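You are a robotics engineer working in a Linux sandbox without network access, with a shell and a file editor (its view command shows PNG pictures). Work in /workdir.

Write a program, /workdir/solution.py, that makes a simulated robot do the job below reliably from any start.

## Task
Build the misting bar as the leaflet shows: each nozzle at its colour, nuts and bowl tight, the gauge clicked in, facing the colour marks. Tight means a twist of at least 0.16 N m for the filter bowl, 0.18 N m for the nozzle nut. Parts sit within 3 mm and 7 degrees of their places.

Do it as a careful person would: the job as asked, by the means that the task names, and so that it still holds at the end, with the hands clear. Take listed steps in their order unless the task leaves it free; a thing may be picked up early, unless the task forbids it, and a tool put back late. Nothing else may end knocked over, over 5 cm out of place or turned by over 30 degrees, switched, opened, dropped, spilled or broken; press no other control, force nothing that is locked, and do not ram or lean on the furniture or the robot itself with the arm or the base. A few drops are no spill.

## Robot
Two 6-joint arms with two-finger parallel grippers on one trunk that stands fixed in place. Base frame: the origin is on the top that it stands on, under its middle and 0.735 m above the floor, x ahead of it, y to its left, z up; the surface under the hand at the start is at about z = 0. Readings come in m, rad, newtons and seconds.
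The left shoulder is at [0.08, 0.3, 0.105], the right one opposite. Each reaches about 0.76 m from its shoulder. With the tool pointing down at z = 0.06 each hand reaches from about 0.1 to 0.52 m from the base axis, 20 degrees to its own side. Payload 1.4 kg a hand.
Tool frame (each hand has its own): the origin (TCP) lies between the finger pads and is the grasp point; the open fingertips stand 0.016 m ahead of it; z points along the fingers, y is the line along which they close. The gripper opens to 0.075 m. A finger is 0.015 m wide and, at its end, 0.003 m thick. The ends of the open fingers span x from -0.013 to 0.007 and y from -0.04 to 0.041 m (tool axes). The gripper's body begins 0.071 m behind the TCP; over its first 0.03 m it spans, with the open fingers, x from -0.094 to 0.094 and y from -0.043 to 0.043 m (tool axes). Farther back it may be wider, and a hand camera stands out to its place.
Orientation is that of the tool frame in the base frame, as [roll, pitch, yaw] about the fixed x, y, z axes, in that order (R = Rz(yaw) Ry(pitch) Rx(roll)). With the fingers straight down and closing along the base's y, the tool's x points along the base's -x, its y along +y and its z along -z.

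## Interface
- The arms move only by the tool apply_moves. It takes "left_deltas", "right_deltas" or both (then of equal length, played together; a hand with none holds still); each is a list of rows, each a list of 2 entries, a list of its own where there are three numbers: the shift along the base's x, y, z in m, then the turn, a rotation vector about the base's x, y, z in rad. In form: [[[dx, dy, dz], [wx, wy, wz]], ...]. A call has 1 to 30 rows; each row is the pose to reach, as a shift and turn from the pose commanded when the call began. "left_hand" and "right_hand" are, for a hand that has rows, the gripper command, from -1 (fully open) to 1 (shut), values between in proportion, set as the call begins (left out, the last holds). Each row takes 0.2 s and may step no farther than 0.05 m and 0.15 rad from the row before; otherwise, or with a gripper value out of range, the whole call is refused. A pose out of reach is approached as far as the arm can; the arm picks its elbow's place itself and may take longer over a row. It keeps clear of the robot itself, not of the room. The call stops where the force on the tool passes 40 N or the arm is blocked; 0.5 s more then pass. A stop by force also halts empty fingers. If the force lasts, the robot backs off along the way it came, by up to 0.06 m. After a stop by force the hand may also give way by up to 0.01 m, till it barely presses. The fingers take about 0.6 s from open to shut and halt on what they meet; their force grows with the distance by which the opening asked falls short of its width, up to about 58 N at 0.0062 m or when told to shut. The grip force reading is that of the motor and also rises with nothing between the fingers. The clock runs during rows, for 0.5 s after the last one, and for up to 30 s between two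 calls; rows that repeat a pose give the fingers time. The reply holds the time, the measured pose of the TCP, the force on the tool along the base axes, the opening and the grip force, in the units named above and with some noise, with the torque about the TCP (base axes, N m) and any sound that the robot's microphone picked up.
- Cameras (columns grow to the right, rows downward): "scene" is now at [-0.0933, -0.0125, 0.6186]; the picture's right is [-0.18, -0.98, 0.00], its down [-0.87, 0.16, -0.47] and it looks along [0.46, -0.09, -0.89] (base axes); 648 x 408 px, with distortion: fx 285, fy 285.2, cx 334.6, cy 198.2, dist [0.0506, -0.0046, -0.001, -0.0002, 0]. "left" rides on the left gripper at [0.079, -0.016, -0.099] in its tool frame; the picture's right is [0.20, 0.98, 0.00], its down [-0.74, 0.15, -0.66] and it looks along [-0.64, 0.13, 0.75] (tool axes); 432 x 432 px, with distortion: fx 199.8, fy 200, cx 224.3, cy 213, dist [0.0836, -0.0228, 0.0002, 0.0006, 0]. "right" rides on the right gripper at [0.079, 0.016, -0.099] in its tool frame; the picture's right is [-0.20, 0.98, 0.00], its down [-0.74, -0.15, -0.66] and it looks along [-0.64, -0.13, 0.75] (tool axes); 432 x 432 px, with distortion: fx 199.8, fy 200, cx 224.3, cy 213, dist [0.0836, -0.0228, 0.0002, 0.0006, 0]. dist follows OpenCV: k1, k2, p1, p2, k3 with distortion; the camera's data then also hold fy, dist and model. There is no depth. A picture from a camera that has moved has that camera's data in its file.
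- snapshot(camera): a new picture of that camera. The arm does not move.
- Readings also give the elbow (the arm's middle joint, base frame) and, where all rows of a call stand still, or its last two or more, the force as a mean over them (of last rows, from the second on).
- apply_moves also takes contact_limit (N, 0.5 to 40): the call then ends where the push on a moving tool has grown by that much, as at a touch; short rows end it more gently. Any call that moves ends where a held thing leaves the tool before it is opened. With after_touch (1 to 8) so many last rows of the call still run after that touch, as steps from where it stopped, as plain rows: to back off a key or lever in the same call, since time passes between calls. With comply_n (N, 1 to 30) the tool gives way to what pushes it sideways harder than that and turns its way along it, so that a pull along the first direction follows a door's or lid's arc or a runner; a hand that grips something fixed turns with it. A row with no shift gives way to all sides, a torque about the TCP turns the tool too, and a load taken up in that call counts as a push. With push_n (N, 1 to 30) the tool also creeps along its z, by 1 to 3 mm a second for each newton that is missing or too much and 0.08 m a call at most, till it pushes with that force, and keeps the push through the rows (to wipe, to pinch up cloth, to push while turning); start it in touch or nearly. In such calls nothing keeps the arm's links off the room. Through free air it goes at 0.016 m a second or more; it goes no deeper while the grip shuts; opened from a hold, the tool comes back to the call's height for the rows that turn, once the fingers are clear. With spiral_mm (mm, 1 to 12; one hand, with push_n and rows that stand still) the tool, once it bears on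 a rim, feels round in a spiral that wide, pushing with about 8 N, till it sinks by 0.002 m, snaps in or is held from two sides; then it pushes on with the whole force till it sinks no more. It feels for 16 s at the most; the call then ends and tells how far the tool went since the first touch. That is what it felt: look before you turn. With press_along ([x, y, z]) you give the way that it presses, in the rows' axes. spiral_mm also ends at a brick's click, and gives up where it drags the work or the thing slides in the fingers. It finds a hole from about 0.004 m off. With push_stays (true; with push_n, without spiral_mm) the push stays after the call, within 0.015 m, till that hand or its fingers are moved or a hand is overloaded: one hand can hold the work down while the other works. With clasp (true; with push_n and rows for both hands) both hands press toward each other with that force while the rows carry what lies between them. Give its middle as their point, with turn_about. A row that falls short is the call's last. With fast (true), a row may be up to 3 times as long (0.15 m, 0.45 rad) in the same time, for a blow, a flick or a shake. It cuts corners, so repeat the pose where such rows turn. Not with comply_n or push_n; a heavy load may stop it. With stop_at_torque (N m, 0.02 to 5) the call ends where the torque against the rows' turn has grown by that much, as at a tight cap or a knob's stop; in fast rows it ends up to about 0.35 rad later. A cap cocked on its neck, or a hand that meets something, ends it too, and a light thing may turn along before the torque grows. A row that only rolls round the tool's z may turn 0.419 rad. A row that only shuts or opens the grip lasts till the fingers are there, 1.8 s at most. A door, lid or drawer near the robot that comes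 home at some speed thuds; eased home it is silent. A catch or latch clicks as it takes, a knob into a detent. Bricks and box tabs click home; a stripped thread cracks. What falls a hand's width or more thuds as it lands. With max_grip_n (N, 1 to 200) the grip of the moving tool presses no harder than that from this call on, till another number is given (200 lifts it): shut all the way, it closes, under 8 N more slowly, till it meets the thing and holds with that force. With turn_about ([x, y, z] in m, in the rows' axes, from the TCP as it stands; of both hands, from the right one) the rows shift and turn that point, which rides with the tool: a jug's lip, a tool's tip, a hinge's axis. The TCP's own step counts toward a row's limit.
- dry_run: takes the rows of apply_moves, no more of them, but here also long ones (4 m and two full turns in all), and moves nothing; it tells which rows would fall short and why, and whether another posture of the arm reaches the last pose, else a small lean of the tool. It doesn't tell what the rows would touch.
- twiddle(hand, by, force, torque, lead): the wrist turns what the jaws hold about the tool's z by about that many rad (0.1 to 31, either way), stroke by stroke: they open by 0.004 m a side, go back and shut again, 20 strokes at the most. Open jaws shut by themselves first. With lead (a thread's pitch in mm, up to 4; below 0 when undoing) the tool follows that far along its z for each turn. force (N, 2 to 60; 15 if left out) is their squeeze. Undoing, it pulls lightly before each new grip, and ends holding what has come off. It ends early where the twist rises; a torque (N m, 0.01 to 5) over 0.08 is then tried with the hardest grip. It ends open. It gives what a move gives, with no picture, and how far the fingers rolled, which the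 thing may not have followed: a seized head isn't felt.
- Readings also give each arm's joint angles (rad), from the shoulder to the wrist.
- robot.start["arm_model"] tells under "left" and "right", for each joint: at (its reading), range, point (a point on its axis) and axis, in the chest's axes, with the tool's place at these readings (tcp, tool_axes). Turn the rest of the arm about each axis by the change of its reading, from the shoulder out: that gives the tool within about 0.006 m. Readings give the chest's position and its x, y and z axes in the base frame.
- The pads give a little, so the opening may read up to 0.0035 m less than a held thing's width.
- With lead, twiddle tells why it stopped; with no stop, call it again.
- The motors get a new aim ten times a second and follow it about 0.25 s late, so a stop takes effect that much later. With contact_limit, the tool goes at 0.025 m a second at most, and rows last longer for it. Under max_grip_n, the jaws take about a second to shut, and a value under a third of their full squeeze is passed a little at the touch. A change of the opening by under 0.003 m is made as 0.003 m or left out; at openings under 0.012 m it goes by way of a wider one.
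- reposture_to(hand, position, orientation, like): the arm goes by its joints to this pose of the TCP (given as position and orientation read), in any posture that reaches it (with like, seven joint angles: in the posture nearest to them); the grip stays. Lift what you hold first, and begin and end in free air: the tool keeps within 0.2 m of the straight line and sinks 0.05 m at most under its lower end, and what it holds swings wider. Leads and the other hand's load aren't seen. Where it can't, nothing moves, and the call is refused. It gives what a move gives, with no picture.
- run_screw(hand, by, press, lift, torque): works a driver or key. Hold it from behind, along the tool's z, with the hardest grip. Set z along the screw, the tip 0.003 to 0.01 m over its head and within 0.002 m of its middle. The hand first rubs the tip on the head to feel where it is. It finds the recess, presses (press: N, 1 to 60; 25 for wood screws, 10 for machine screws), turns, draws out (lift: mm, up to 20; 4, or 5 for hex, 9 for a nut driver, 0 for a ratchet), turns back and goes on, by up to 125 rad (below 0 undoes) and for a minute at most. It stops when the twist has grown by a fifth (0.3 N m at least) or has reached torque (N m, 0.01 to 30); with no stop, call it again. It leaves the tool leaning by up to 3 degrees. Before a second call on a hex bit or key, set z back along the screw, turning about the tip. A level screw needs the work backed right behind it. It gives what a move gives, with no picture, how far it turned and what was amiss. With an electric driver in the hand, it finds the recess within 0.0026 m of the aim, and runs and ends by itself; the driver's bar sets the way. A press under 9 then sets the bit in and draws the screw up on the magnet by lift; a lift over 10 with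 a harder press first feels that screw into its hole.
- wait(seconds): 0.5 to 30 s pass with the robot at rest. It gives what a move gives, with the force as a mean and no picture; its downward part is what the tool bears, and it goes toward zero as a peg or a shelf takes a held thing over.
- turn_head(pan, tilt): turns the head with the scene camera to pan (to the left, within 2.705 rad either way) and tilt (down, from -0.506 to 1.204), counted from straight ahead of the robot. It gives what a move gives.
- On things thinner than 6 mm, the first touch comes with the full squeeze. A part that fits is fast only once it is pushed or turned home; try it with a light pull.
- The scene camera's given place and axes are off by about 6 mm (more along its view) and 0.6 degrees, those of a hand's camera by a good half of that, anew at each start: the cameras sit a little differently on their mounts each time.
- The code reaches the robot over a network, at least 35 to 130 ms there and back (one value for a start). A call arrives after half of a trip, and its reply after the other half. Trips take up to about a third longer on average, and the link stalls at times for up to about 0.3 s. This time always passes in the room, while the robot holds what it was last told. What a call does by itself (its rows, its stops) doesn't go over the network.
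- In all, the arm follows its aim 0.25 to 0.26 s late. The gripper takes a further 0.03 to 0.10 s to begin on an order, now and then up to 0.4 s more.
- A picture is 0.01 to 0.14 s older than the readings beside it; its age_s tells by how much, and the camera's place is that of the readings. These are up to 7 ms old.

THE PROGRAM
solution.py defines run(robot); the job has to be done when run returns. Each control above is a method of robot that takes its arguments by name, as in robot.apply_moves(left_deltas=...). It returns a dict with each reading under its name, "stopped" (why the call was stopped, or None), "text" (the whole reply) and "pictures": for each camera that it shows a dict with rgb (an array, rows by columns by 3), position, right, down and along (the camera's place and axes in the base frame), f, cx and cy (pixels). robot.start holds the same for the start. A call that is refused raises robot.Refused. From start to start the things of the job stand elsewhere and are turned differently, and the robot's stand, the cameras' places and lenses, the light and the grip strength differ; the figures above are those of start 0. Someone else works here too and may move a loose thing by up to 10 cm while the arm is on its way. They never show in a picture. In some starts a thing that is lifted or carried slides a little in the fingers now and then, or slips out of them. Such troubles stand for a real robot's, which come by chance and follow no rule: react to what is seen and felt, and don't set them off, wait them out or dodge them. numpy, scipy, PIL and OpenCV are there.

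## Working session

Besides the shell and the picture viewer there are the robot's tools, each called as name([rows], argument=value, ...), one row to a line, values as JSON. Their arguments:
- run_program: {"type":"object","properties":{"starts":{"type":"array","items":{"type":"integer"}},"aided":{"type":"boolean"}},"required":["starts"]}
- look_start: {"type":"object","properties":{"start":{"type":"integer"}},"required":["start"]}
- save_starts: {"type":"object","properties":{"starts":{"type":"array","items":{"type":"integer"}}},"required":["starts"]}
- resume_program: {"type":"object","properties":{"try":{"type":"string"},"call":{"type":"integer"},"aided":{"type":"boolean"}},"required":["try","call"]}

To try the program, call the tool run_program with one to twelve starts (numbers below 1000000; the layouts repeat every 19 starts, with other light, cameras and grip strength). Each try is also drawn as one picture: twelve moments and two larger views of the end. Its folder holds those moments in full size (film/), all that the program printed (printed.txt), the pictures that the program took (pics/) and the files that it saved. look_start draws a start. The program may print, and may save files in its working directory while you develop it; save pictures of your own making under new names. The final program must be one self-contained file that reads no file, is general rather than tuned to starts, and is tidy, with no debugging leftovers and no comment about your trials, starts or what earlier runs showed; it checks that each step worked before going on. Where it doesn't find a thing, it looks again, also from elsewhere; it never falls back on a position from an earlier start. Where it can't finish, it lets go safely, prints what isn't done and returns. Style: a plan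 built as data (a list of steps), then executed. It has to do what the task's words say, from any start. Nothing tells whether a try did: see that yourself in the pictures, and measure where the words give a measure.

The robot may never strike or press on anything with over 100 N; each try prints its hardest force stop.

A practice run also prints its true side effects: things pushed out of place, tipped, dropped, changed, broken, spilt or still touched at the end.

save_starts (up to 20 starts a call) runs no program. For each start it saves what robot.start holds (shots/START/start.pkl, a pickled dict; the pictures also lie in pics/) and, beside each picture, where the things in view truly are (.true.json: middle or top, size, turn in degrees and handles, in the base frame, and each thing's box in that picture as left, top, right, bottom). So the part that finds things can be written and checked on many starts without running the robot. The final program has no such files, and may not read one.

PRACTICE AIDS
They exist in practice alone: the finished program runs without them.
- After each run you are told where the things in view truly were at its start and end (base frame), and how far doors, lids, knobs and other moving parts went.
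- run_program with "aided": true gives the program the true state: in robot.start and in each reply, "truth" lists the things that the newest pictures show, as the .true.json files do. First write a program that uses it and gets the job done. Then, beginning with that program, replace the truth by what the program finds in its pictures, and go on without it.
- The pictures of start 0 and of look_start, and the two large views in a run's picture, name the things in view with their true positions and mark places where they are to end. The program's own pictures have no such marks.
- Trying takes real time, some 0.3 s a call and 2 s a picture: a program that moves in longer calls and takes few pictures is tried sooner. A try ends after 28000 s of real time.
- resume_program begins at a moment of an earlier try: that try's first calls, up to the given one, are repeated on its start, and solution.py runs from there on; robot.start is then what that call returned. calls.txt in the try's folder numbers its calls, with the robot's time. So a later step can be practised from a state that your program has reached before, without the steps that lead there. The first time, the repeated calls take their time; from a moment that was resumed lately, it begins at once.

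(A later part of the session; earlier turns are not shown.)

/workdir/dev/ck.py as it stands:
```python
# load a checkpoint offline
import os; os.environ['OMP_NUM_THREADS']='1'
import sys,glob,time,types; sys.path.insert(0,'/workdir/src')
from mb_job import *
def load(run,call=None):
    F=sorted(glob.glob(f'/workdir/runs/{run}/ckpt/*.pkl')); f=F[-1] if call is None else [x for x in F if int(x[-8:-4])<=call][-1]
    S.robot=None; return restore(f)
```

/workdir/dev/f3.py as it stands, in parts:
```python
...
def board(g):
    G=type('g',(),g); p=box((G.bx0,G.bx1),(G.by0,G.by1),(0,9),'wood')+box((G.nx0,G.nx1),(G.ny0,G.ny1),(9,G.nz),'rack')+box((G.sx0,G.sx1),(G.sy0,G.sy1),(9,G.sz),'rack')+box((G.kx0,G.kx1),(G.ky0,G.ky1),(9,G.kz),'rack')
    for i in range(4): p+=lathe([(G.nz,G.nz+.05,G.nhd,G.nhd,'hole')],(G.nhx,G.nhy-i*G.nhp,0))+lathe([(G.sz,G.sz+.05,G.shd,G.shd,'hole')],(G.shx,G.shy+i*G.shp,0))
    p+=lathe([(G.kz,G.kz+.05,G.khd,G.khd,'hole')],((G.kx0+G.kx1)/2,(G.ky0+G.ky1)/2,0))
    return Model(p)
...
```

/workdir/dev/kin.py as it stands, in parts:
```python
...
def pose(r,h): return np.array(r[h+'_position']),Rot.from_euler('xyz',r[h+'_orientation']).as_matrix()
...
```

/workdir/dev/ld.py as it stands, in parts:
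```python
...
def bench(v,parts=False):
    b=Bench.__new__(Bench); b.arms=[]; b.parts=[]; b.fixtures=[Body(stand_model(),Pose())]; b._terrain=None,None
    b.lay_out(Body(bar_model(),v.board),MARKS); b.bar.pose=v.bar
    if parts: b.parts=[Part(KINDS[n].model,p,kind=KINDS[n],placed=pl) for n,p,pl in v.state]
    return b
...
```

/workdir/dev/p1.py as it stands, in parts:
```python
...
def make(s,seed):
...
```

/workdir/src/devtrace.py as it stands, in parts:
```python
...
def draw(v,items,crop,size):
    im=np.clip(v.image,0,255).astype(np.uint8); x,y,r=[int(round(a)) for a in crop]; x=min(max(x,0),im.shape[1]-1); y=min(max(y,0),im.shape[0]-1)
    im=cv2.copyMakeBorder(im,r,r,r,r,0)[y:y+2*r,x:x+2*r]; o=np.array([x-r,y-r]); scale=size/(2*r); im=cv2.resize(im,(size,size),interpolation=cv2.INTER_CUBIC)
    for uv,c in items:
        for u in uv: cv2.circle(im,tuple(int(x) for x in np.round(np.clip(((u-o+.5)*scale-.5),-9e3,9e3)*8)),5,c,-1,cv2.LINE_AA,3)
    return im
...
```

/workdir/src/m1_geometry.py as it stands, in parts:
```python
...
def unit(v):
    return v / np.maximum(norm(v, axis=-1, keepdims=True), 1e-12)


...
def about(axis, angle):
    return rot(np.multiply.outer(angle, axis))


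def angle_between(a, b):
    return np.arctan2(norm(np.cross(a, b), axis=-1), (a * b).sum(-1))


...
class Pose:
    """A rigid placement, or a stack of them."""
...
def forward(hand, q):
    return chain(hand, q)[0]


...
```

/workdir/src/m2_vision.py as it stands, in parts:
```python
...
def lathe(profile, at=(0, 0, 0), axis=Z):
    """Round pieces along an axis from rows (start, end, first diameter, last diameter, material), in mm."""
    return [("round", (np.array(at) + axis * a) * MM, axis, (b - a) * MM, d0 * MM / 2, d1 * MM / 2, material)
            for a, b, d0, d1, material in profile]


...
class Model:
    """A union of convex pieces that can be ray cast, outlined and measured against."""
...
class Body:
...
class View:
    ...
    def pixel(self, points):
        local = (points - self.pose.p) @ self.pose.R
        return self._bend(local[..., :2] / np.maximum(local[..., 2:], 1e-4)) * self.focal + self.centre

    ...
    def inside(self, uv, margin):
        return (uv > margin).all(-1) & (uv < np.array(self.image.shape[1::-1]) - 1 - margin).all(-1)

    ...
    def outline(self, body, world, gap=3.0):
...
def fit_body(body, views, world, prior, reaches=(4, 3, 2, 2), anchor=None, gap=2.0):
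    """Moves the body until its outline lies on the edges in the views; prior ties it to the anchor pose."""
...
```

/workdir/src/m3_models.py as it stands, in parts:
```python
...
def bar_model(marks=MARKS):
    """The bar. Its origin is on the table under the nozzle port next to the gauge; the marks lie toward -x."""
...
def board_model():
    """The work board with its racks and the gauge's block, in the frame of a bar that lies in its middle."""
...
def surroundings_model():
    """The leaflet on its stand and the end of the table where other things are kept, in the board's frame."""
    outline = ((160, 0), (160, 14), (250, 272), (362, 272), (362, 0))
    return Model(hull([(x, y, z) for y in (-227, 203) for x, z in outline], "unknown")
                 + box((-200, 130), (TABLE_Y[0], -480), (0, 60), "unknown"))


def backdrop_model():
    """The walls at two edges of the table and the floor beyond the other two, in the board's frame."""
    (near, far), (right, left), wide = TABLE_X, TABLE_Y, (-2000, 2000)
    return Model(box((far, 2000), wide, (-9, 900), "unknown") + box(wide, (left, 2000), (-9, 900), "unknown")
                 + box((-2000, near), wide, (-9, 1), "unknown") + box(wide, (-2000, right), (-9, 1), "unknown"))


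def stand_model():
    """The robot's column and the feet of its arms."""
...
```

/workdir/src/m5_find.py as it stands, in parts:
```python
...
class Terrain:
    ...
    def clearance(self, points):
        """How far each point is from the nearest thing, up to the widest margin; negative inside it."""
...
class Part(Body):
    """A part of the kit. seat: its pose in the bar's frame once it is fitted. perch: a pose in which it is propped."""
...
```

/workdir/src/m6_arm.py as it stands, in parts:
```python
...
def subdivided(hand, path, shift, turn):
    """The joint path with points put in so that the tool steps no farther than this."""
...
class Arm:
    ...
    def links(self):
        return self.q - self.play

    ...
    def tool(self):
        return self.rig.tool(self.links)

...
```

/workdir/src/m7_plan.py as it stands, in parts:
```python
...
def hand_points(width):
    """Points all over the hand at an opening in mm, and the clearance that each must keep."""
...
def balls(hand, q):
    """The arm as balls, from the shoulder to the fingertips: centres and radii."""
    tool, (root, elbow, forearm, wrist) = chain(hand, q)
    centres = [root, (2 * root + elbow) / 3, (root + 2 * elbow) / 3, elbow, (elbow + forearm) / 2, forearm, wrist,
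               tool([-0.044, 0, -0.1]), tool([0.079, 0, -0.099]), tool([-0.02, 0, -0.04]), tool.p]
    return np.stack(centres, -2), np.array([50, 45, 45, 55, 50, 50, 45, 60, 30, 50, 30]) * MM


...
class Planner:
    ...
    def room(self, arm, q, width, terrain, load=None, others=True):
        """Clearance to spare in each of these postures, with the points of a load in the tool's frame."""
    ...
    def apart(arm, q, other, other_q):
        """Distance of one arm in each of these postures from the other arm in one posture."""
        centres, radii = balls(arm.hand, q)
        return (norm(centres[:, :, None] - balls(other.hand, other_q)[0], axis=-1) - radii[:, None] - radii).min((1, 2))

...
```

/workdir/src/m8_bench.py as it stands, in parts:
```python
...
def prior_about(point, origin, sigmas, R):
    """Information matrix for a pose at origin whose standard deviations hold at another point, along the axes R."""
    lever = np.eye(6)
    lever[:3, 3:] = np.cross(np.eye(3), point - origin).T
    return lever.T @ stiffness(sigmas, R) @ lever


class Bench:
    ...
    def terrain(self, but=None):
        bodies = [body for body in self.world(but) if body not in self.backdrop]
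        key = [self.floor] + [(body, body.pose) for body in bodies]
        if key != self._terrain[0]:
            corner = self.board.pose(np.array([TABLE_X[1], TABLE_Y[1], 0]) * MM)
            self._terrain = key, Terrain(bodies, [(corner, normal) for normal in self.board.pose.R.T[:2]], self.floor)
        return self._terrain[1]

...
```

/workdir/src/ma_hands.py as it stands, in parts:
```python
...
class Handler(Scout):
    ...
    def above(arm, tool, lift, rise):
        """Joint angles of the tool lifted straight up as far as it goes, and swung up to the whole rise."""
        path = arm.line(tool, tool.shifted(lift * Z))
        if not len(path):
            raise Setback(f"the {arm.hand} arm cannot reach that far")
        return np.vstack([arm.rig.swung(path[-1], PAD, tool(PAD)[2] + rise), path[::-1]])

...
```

```bash
cd /workdir; cat > /tmp/a.py <<'E'
import sys; sys.path.insert(0,'/workdir/dev'); from ck import *
job=load('012_start2'); L,Rr=job.arms; P=job.planner; T=job.bench.terrain()
part=[p for p in job.bench.parts if p.kind is NOZZLES['green']][0]; print(mm(part.middle),part.tip/DEG)
q=np.array([ 1.33,-0.28,2.63,0.01,1.75,0.23]); tool=L.rig.tool(q); print(tool.p,tool.axis); way=job.above(L,tool,.02,.035); print(way)
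print(P.room(L,way,.025,T),P.room(L,way,.025,T,others=False),P.room(L,L.links[None],.025,T), L.q,Rr.q,P.apart(L,way,Rr,Rr.q))
c,r=balls('left',way); own=norm(c[:, 7:, None] - c[:, None, :3], axis=-1) - r[7:, None] - r[:3]; print(own[0],own[-1])
E
python3 /tmp/a.py; sed -n '91,104p;158,180p;208,220p' runs/012_start2/log.txt | cut -c1-180; grep "bowl" runs/012_start2/log.txt | cut -c1-150
```

```text
[165.6   7.7  16.4] 99.0
[0.161 0.016 0.025] [ 0.349 -0.599 -0.72 ]
[[ 1.33  -0.384  2.572  0.118  1.75   0.23 ]
 [ 1.33  -0.33   2.572  0.118  1.75   0.23 ]
 [ 1.33  -0.319  2.587  0.091  1.75   0.23 ]
 [ 1.33  -0.307  2.602  0.065  1.75   0.23 ]
 [ 1.33  -0.294  2.616  0.038  1.75   0.23 ]
 [ 1.33  -0.28   2.63   0.01   1.75   0.23 ]]
[ 0.008  0.008  0.004  0.003  0.003 -0.   ] [ 0.008  0.008  0.004  0.003  0.003 -0.   ] [0.018] [0.059 0.039 1.573 0.859 2.018 0.129] [ 0.457 -0.7    2.145  1.199  1.912 -1.306] [0.213 0.215 0.217 0.219 0.221 0.223]
[[0.136 0.168 0.218]
 [0.087 0.153 0.228]
 [0.168 0.217 0.276]
 [0.208 0.266 0.331]] [[0.133 0.168 0.219]
 [0.093 0.162 0.238]
 [0.17  0.22  0.281]
 [0.212 0.271 0.337]]
[103 239s c52] ===== strainer in the yellow port
[103 239s c55] --- leg right tilt 85 style 2 total 3.5 [1.07 0.44 1.63 0.9  1.6  0.5 ] (array([158.1,   4.1,  13.6]), False)
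[106 250s c55] cal right 0.77 512 [2.5] 12 0 
[106 250s c56] recheck 1.12 strainer [229.8  19.6  16.3] tip 77 | err [0.8 0.6 0.3] tilt 77 yaw 130.0 true [229.  19.  16.]
[108 253s c56] last 0.43 strainer [229.1  20.3  16.2] tip 78 | err [0.1 1.3 0.2] tilt 77 yaw 130.0 true [229.  19.  16.]
[109 256s c56]    trim [-0.1  2.1] [3, 4] [-0.2  0.3] [-0.2  0.3]
[111 259s c56] pick at [ 0.1 -0.4  0.5] [ 0.  -0.4  0.5]
[112 260s c56] gripped 0.0163 0.0178
[114 262s c56]    doubt hold 0.36 0.9
[114 262s c57] held 0.36 [-0.8  0.1  0.6] [-0.  -0.7  0.1] strainer [230.3  19.1  42.1] tip 77 | err [1.3 1.1 0.1] tilt 77 yaw 129.0 true [229.  18.  42.]
[116 265s c57]    doubt hold 0.31 0.4
[116 265s c58] held 0.31 [ 0.3 -0.  -0.6] [0.  1.2 0. ] strainer [165.5  12.1  40.4] tip 75 | err [1.5 1.1 1.4] tilt 75 yaw 125.0 true [164.  11.  39.]
[119 269s c58] put down 0.4 tip 77
[121 272s c58] --- leg left tilt 50 style 1 total 1.5 [0.83 0.29 2.06 0.87 1.1  1.35] goal
[179 370s c67] ===== strainer in the blue port
[179 370s c67] --- leg left tilt 50 style 3 total 2.3 [1.47 0.6  1.62 1.31 1.78 0.1 ] goal
[181 376s c67] cal left 0.75 300 [3.6] 15 0 
[181 376s c68] recheck 0.79 strainer [133.1  54.1   7.4] tip 77 | err [2.1 1.1 0.4] tilt 75 yaw -3.0 true [131.  53.   7.]
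[183 379s c68] last 0.61 strainer [132.1  53.5   7.5] tip 78 | err [1.1 0.5 0.5] tilt 75 yaw -3.0 true [131.  53.   7.]
[185 385s c68]    trim [ 0.4 -4.3] [3] [ 0.1 -2.7] [3, 5] [ 0.2 -2.8]
[186 386s c68] pick at [-0.1  1.7  3.8] [-1.  -0.3 -0.5]
[186 386s c68] gripped 0.03 0.0178
[188 389s c68] !!! the fingers missed the strainer
[188 389s c68] ===== strainer in the blue port
[188 389s c71] --- leg left tilt 80 style 3 total 4.1 [1.49 0.17 2.08 0.83 1.8  0.01] (array([172. ,  57.8,  13.6]), False)
[190 394s c71] cal left 0.69 272 [1.7] 16 0 
[190 394s c72] recheck 0.71 strainer [132.2  52.3   7.6] tip 76 | err [ 1.2 -0.7  0.6] tilt 75 yaw -3.0 true [131.  53.   7.]
[192 397s c72] last 0.47 strainer [132.4  50.8   7. ] tip 77 | err [ 1.4 -2.2 -0. ] tilt 75 yaw -3.0 true [131.  53.   7.]
[193 400s c72]    trim [ 2.5 -3.9] [3, 4] [ 0.1 -0.5] [ 0.1 -0.5]
[196 403s c72] pick at [-0.1  0.4  0.7] [-1.  -1.  -1.8]
[197 404s c72] gripped 0.0173 0.0178
[199 406s c72]    doubt hold 0.32 0.7
[199 406s c73] held 0.32 [ 0.7  0.1 -0.5] [-0.   1.6  0. ] strainer [133.   51.3  36.2] tip 77 | err [ 1.  -0.7  0.2] tilt 75 yaw -5.0 true [132.  52.  36.]
[201 409s c73]    doubt hold 0.44 0.7
[201 409s c73] held 0.44 [ 0.4 -0.1  0.8] [ 0.  -2.3 -0.1] strainer [166.4  50.9  40. ] tip 72 | err [ 0.4 -0.1 -0. ] tilt 72 yaw -40.0 true [166.  51.  40.]
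[204 415s c73] put down -1.5 tip 77
[206 418s c74] --- leg left tilt 50 style 2 total 1.5 [ 1.47  0.52  1.72  1.24  1.8  -0.55] goal
[237 462s c78] ===== green nozzle on its strainer
[237 462s c79] --- leg right tilt 120 style 2 total 6.4 [-1.01 -0.25  2.42  0.63  1.74  0.61] (array([174.4,  -4.1,  18.8]), False)
[239 467s c80] cal right 0.43 82 [2.7] 13 1 
[239 467s c80] recheck 1.39 green nozzle [ 187.5 -496.3   16.6] tip 100 | err [ 0.5 -2.3  0.6] tilt 100 yaw 144.0 true [ 187. -494.   16.]
[241 470s c80] last 0.65 green nozzle [ 188.4 -495.7   17. ] tip 101 | err [ 1.4 -1.7  1. ] tilt 100 yaw 144.0 true [ 187. -494.   16.]
[242 473s c80]    trim [ 3.4 -2.9] [3, 4] [0.1 0.8] [0.1 0.8]
[245 476s c80] pick at [-0.6 -1.7  1. ] [-0.7 -0.   0.6]
[246 477s c80] gripped 0.0105 0.0117
[248 479s c80] held 0.47 [-1.2  0.1 -0.4] [0.  0.8 0.1] green nozzle [ 187.4 -495.1   46.2] tip 101 | err [ 1.4 -1.1  1.2] tilt 99 yaw 146.0 true [ 186. -494.   45.]
[252 494s c83] held 0.71 [-0.   0.1 -0.7] [0.  2.3 0.1] green nozzle [167.1  15.   37.8] tip 100 | err [0.1 1.  1.8] tilt 97 yaw 9.0 true [167.  14.  36.]
[255 498s c83] put down 2.1 tip 99
[257 500s c83] --- leg left tilt -55 style 2 total 3.6 [ 1.33 -0.28  2.63  0.01  1.75  0.23] goal
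[258 504s c88] !!! no clear way for the left arm
[58 140s c37] found 1.26 bowl [274.2 313.8  32.8] tip 94 | err [ 0.2 -0.2 -0.2] tilt 93 yaw 167.0 true [274. 314.  33.]
```

View /workdir/runs/012_start2/film.png

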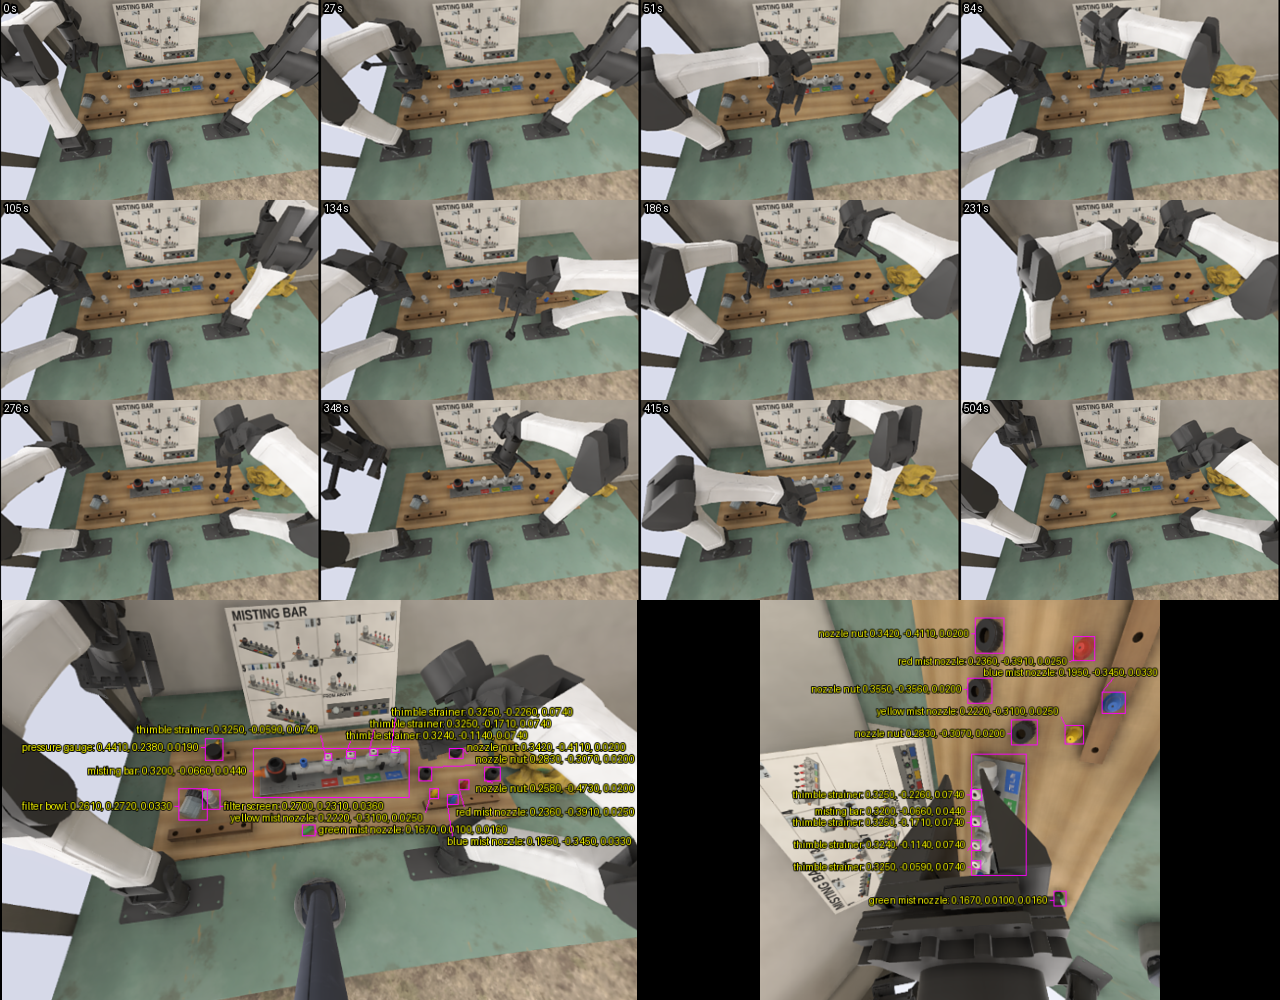

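```bash
cd /workdir; cat >> /tmp/a.py <<'E'
goal=way[0]; up=-SHOULDER
for a,b in ((0.12,0.2),(0.3,0.3),(.3,.55)):
    path=subdivided('left',np.array([L.links,L.links+a*up,goal+b*up,goal]),.02,.1); r=P.room(L,path,.025,T); print(mm(r)); i=r.argmin(); print(path[i],forward('left',path[i]).p, mm(P.apart(L,path[i:i+1],Rr,Rr.q)))
    pts,m=hand_points(25); W=L.rig.tool(path[i])(pts); c=T.clearance(W)-m; print(mm(c.min()),mm(pts[c.argmin()]),mm(W[c.argmin()]))
print(L.width)
E
python3 /tmp/a.py | tail -22
```

```text
 [ 1.33  -0.28   2.63   0.01   1.75   0.23 ]]
[ 0.008  0.008  0.004  0.003  0.003 -0.   ] [ 0.008  0.008  0.004  0.003  0.003 -0.   ] [0.018] [0.059 0.039 1.573 0.859 2.018 0.129] [ 0.457 -0.7    2.145  1.199  1.912 -1.306] [0.213 0.215 0.217 0.219 0.221 0.223]
[[0.136 0.168 0.218]
 [0.087 0.153 0.228]
 [0.168 0.217 0.276]
 [0.208 0.266 0.331]] [[0.133 0.168 0.219]
 [0.093 0.162 0.238]
 [0.17  0.22  0.281]
 [0.212 0.271 0.337]]
[ 18.   18.   18.   18.   18.   18.   18.   18.   18.   18.   18.   18.   18.   18.   18.   18.   18.   18.   18.   18.   18.   18.   18.   18.   18.   18.   18.   18.   18.   18.   18.   18.   18.   18.   15.1  11.5
   7.9   4.3   0.7  -2.9  -6.5 -10.1 -13.7 -17.2 -20.7 -24.2 -27.6 -30.9 -34.2 -37.4 -22.9  -7.8   7.9]
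[ 1.33  -0.584  2.572  0.118  1.75   0.23 ] [0.152 0.007 0.122] [203.]
18.0 [-88.  -15.5 -68. ] [151.2  16.6 226.4]
[ 18.   18.   18.   18.   18.   18.   18.   18.   18.   18.   18.   18.   18.   18.   18.   18.   18.   18.   18.   18.   18.   18.   18.   18.   18.   18.   18.   18.   18.   18.   17.   13.4   9.9   6.3   2.7  -1.
  -4.6  -8.2 -11.8 -15.4 -19.  -22.5 -26.1 -29.5 -33.  -36.3 -39.7 -42.9 -46.1 -49.2 -52.2 -55.2 -58.  -45.8 -33.1 -19.9  -6.2   7.9]
[ 1.33  -0.684  2.572  0.118  1.75   0.23 ] [0.152 0.01  0.15 ] [200.6]
18.0 [-88.  -15.5 -68. ] [148.1  29.9 252.6]
[  18.    18.    18.    18.    18.    18.    18.    18.    18.    18.    18.    18.    18.    18.    18.    18.    18.    18.    18.    18.    18.    18.    18.    18.    17.7   12.7    7.6    2.4   -2.9   -8.2  -13.5
  -18.9  -24.2  -29.6  -35.   -40.3  -45.7  -50.9  -56.1  -61.3  -66.3  -71.2  -76.1  -80.8  -85.4  -89.8  -94.1  -98.2 -102.1  -91.2  -79.3  -66.6  -53.   -38.7  -23.8   -8.2    7.9]
[ 1.33  -0.934  2.572  0.118  1.75   0.23 ] [0.147 0.029 0.219] [204.3]
18.0 [-88.  -15.5 -68. ] [137.9  73.6 311.6]
0.0747
```

```bash
cd /workdir; sed -n '104,140p' runs/012_start7/log.txt | cut -c1-170; python3 - <<'E'
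import glob,cv2,numpy as np
F=[f for f in sorted(glob.glob('/workdir/runs/012_start7/tiles/*.jpg')) if (131<int(f.split('_')[-2])<183 or int(f.split('_')[-2])==270) and 'cal' not in f][:24]
T=[cv2.imread(f) for f in F]; T+=[T[0]*0]*(-len(T)%6)
cv2.imwrite('/workdir/pics/v.png',np.vstack([np.hstack(T[i:i+6]) for i in range(0,len(T),6)]))
E
```

```text
[131 292s c74] ===== bowl screwed over the screen
[131 292s c75] --- leg left tilt 15 style 2 total 0.2 [ 0.21  0.18  1.92  0.72  1.56 -0.14] goal
[133 297s c75] cal left 0.78 93 [2.3] 13 2 
[133 297s c75] recheck 0.87 bowl [394.8 240.3  37.5] tip 0 | err [-0.2  0.3 -1.5] tilt 0 yaw -90.0 true [395. 240.  39.]
[135 300s c76] last 0.39 bowl [395.1 239.5  37.6] tip 1 | err [ 0.1 -0.5 -1.4] tilt 0 yaw -90.0 true [395. 240.  39.]
[136 303s c76]    trim [ 1.5 -0.9] [3, 5] [-0.9  0. ] [-0.9  0. ]
[138 305s c76] pick at [ 1.2 -0.3  0.7] [-0.   0.5  0.2]
[139 307s c76] gripped 0.0418 0.0415
[141 308s c76] held 0.48 [-2.3 -0.2  0.6] [ 0.2 -3.3 -0.2] bowl [394.7 240.4  64.7] tip 3 | err [ 0.7  0.4 -1.3] tilt 0 yaw -90.0 true [394. 240.  66.]
[143 311s c76] held 0.63 [ 0.2  0.2 -0.8] [-0.2 -0.3  0.1] bowl [368.3  25.3 165. ] tip 8 | err [ 0.3  1.3 -0. ] tilt 5 yaw -100.0 true [368.  24. 165.]
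[143 311s c76]    sight 0.73 868 [-0.4  0.7 -0.3] [-0.07  0.03  0.09]
[143 311s c76]   over [-3.1  1.2 -0. ] turn 0.4
[146 314s c76] held 0.62 [-0.2 -0.   0.2] [ 0.1 -0.1 -0. ] bowl [368.9  24.7 149.8] tip 6 | err [0.9 1.7 0.8] tilt 2 yaw -100.0 true [368.  23. 149.]
[146 314s c77]    sight 0.74 856 [-0.   0.4  0.1] [-0.02 -0.03  0.19]
[146 314s c77]   line up [ 4.7 -2.2] 41.7 tip 6.1
[147 318s c77]    trim [ 4.7 -2.2] [3, 4] [ 0.8 -0.2] [ 0.8 -0.2]
[150 319s c77] held 0.66 [0.1 0.1 0. ] [-0.1  0.1  0. ] bowl [371.7  23.4 150. ] tip 7 | err [-0.3  1.4  0. ] tilt 3 yaw -100.0 true [372.  22. 150.]
[150 319s c77]    sight 0.75 849 [-0.9  0.1 -0.1] [-0.04  0.06  0.08]
[150 319s c77]   line up [ 0.5 -1.3] 42.1 tip 6.6
[153 323s c77] held 0.53 [-0.1 -0.2  0.1] [ 0.4 -0.  -0.1] bowl [373.5  21.1 114.3] tip 2 | err [-0.5  0.1 -0.7] tilt 2 yaw -100.0 true [374.  21. 115.]
[153 323s c77]    sight 0.81 715 [-0.7 -0.4 -0.9] [0.03 0.03 0.  ]
[153 323s c78]   line up [ 1.1 -1.3] 6.9 tip 1.7
[156 333s c78]    trim [ 1.1 -1.3] [3, 5] [ 0.6 -0.5] [3] [ 0.5 -0.5] [3] [ 0.2 -0.9]
[157 333s c78] held 0.56 [ 0.1  0.1 -0. ] [-0.2 -0.1  0.1] bowl [374.2  20.8 113.9] tip 2 | err [ 0.2  0.8 -1.1] tilt 2 yaw -100.0 true [374.  20. 115.]
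[157 333s c78]    sight 0.81 720 [-0.5 -0.3 -1.2] [ 0.05  0.03 -0.02]
[157 333s c78]   line up [ 0.6 -0.9] 6.9 tip 1.8
[159 340s c78]    trim [ 0.6 -0.9] [3, 5] [ 0.2 -0.8] [3, 5] [0.2 0.1] [0.2 0.1]
[160 340s c78] held 0.54 [0.3 0.1 0.1] [-0.2  0.3  0. ] bowl [374.4  20.  114.4] tip 2 | err [ 0.4  0.  -0.6] tilt 2 yaw -99.0 true [374.  20. 115.]
[160 340s c78]    sight 0.79 716 [-0.5 -0.3 -0.7] [ 0.    0.01 -0.02]
[160 340s c78]   line up [ 0.5 -0.2] 6.9 tip 1.7
[163 344s c78]   tap 0 sunk 1.8 [-0.3  0.4 -1.8] bearing 2.7
[164 344s c79] held 0.56 [ 0.1 -0.6  0.1] [ 0.9  0.7 -0.4] bowl [374.9  19.9 106.1] tip 0 | err [-0.1 -0.1 -0.9] tilt 0 yaw -101.0 true [375.  20. 107.]
[164 344s c79]    sight 0.82 674 [-0.8 -0.5 -1.1] [0.01 0.03 0.06]
[169 352s c79]    sight 0.79 719 [-0.9 -0.4 -0.3] [-0.06  0.02  0.06]
[169 352s c79]    sight 0.82 103 [-0.4 -0.2 -0.4] [-0.01  0.01 -0.04]
[169 352s c80] inspect 0.40 [-0.4  0.1  3.2] bowl [375.4  19.8 107.4] tip 1 | err [ 0.4 -0.2  0.4] tilt 0 yaw -101.0 true [375.  20. 107.]
[169 352s c80] stroke left 205 tilt 5
```

View /workdir/pics/v.png

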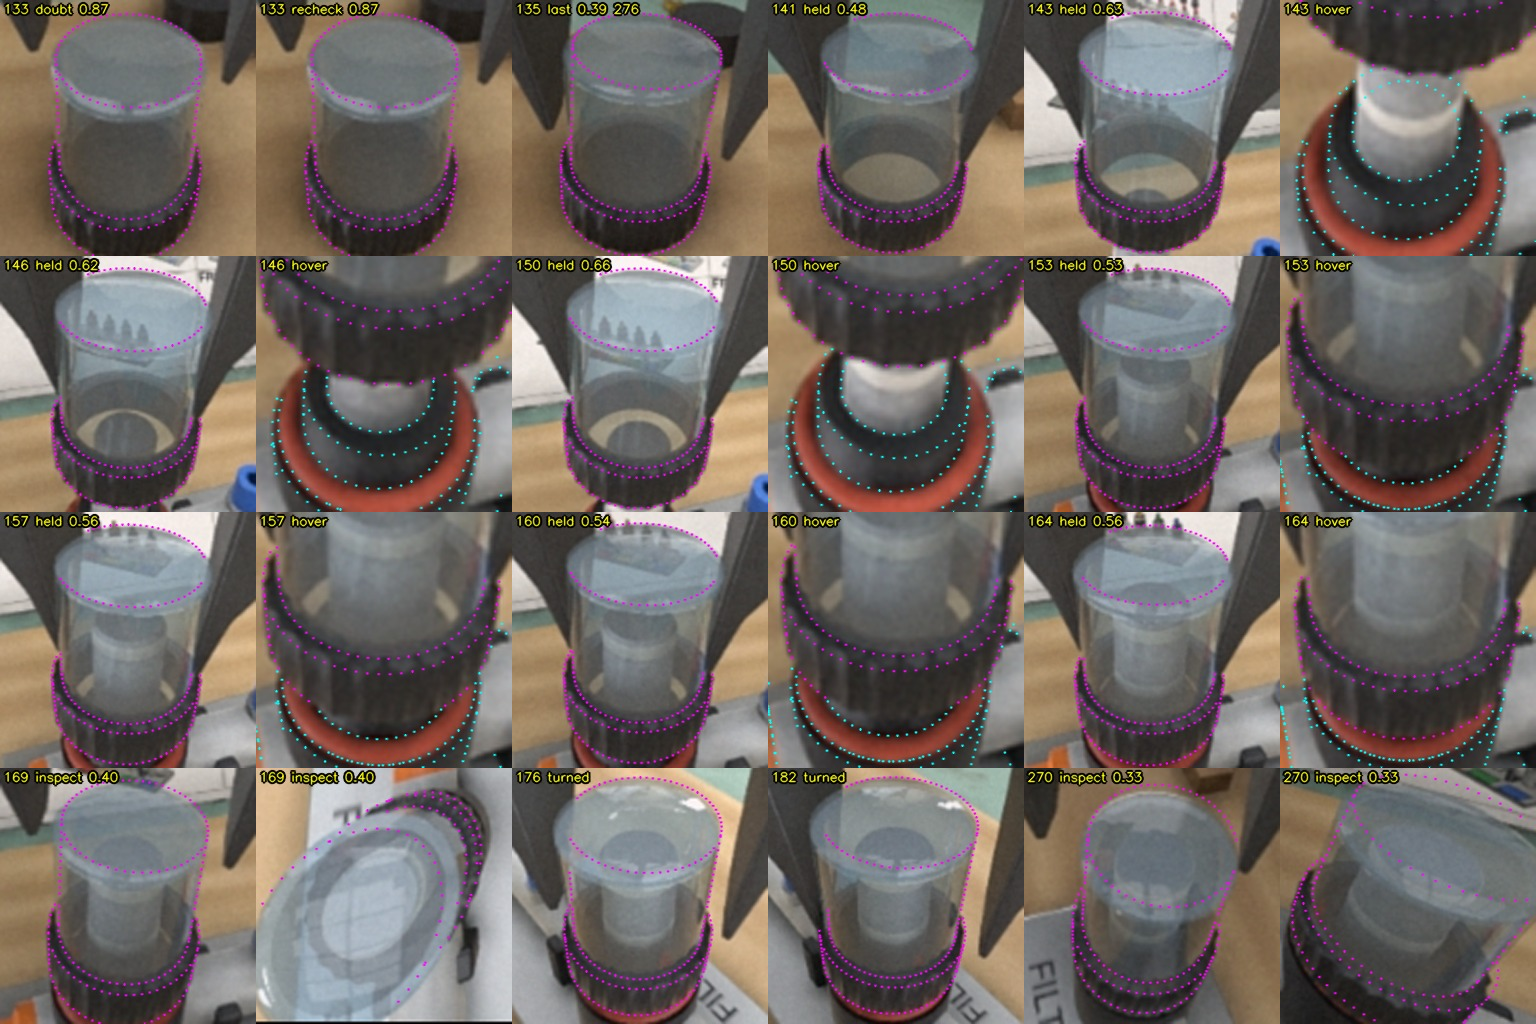

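```bash
cd /workdir; cat > dev/vw.py <<'E'
# saved views of a run
import os; os.environ['OMP_NUM_THREADS']='1'
import sys,glob,time,types; sys.path.insert(0,'/workdir/src')
from mb_job import *
KINDS={k.name:k for k in KIT}; BAR,BOARD,SUR,BACK,STAND=bar_model(),board_model(),surroundings_model(),backdrop_model(),stand_model()
def getview(run,call):
    v=pickle.load(open(glob.glob(f'/workdir/runs/{run}/views/{call:04d}.pkl')[0],'rb')); v.image=v.raw.astype(np.float32)*np.float32(v.gains); v.call=call; v.run=run
    v.barb,v.boardb=Body(BAR,v.bar),Body(BOARD,v.board); v.fix=[v.barb,v.boardb,Body(SUR,v.board),Body(BACK,v.board),Body(STAND,Pose())]
    v.parts=[Part(KINDS[n].model,p,kind=KINDS[n],seat=s) for n,p,s in v.state]; v.tool=v.robot[0].pose
    v.true=Pose(np.r_[RED[int(run.split('start')[-1].split('_')[0])%19],0]*1e-3)@v.board.inv
    return v
def calls(run): return [int(f[-8:-4]) for f in sorted(glob.glob(f'/workdir/runs/{run}/views/*.pkl'))]
def truth(v,name): return [t for t in v.truth.values() if NAME.get(t['name'],t['name'].replace('mist ',''))==name]
def sheet(T,c=6,out='v'):
    T=T+[T[0]*0]*(-len(T)%c); cv2.imwrite(f'/workdir/pics/{out}.png',np.vstack([np.hstack(T[i:i+c]) for i in range(0,len(T),c)])[:,:,::-1])
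def tile(v,bodies,label,centre=None,radius=.04,size=256):
    crop=(216,216,216) if centre is None else (*v.pixel(centre),min(radius*v.focal[0]/max((centre-v.pose.p)@v.pose.axis,.05),216))
    im=draw(v,[(v.pixel(b.pose(v.outline(b,list(bodies),3.).points)),c) for b,c in zip(bodies,[(255,0,255)]+[(0,255,255)]*20)],crop,size)[::-1,::-1].copy()
    for col,w in (((0,0,0),3),((255,255,0),1)): cv2.putText(im,label,(3,13),0,.42,col,w,cv2.LINE_AA)
    return im
E
cat > dev/sf.py <<'E'
from vw import *
# joint shape fit: alternate pose fits (tight to truth) and gauss-newton on shape
def cases(name,runs,far=.22):
    out=[]
    for run in runs:
        for c in calls(run):
            v=getview(run,c); T=truth(v,name)
            if not T: continue
            t=T[0]; pose=v.tool@v.held[1] if v.held and v.held[0]==name else next((p.pose for p in v.parts if p.kind.name==name),None)
            if pose is None: continue
            cen=v.true.inv(np.array(t['centre'])); tip=angle_between(pose.axis,Z)
            if norm(cen-v.pose.p)>far or norm(cen-v.pose.p)<.1 or abs(tip/DEG-t['tilt'])>15 or not v.inside(v.pixel(cen),60): continue
            if tip>1e-3: pose=Pose(pose.p,about(unit(np.cross(Z,pose.axis)),t['tilt']*DEG-tip)@pose.R)
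            out.append((v,cen,pose.R,t))
    return out
def score(make,x,C,half,show=False):
    m=make(*x); q=[];T=[];E=[]
    for v,cen,R,t in C:
        b=Body(m,Pose(cen-R@(half*Z*MM),R)); w=v.fix+[p for p in v.parts if norm(p.middle-cen)>.02 or p.kind is SCREEN]
        f=fit_body(b,[v],w,prior_about(cen,b.pose.p,(.0015,.0015,.001,.01,.01,.03),np.eye(3)),(4,2,2)); q.append(f.quality); E.append(b.pose(half*Z*MM)-cen)
        if show: T.append(tile(v,[b],f'{v.call} {f.quality:.2f}',cen,.045))
    if show: sheet(T[:18]); print(np.round(q,2),mm(np.mean(E,0)),mm(np.std(E,0)))
    return np.mean(q)
def climb(make,x,C,half,steps=(1,.5)):
    x=np.array(x,float); best=score(make,x,C,half); print('start',best)
    for st in steps:
        for i in range(len(x)):
            for s in (st,-st):
                moved=False
                while True:
                    y=x.copy(); y[i]+=s; q=score(make,y,C,half)
                    if q<=best+.001: break
                    x,best,moved=y,q,True
                if moved: break
        print(st,x,round(best,3),flush=True)
    score(make,x,C,half,True); return x
if sys.argv[1]=='bowl':
    C=cases('bowl',['012_start7','012_start0','012_start2','012_start1','012_start6','012_start4']); print(len(C)); C=C[::max(len(C)//18,1)]
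    climb(lambda D,h,w,L,a,b:Model(lathe([(-0.05,0,36.8,36.8,"pit"),(0,h,D,D,"black"),(h,a,w,w,"glass"),(a,b,L,L,"glass")])),[48.9,15.6,42,44.5,57,59.7],C,30)
if sys.argv[1]=='gauge':
    C=cases('gauge',['012_start0','012_start1']); print(len(C)); C=[c for c in C if c[0].call<150 or c[0].call%9==0]; C=C[::max(len(C)//18,1)]
    climb(lambda s,l,H,f,D,t,c:Model(lathe([(f,l,s,s,"brass"),(l,24,H,H,"brass")])+lathe([(-t-.05,-t,38,38,"white"),(-t,t,D,D,"black")],(0,0,c),X)),[8,13,14.5,0,41.6,10,43.9],C,32.4)
E
cd dev; time python3 sf.py bowl; cp ../pics/v.png ../pics/v2.png; time python3 sf.py gauge
```

```text
37
start 0.3520642863253451
1 [48.9 16.6 43.  42.5 57.  56.7] 0.511
0.5 [47.9 16.1 42.5 42.5 56.  56.7] 0.535
[0.58 0.56 0.58 0.69 0.7  0.58 0.63 0.68 0.46 0.45 0.36 0.42 0.22 0.1  0.59 0.49 0.52 0.79 0.78] [0.3 0.1 0.5] [0.8 0.6 0.5]
132
start 0.5104715567459642
1 [ 8.  11.  13.5 -1.  42.6 10.  42.9] 0.605
0.5 [ 7.5 11.  13.5 -2.  42.1 10.5 42.9] 0.647
[0.83 0.72 0.79 0.78 0.82 0.82 0.78 0.13 0.83 0.2  0.56 0.51 0.23 0.53 0.48 0.55 0.49 0.49 0.31 0.92 0.96 0.96 0.98 0.87] [0.3 0.2 0.1] [1.1 0.9 0.8]
real	0m36.588s
user	0m35.462s
sys	0m0.560s

real	0m26.824s
user	0m26.505s
sys	0m0.308s
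```

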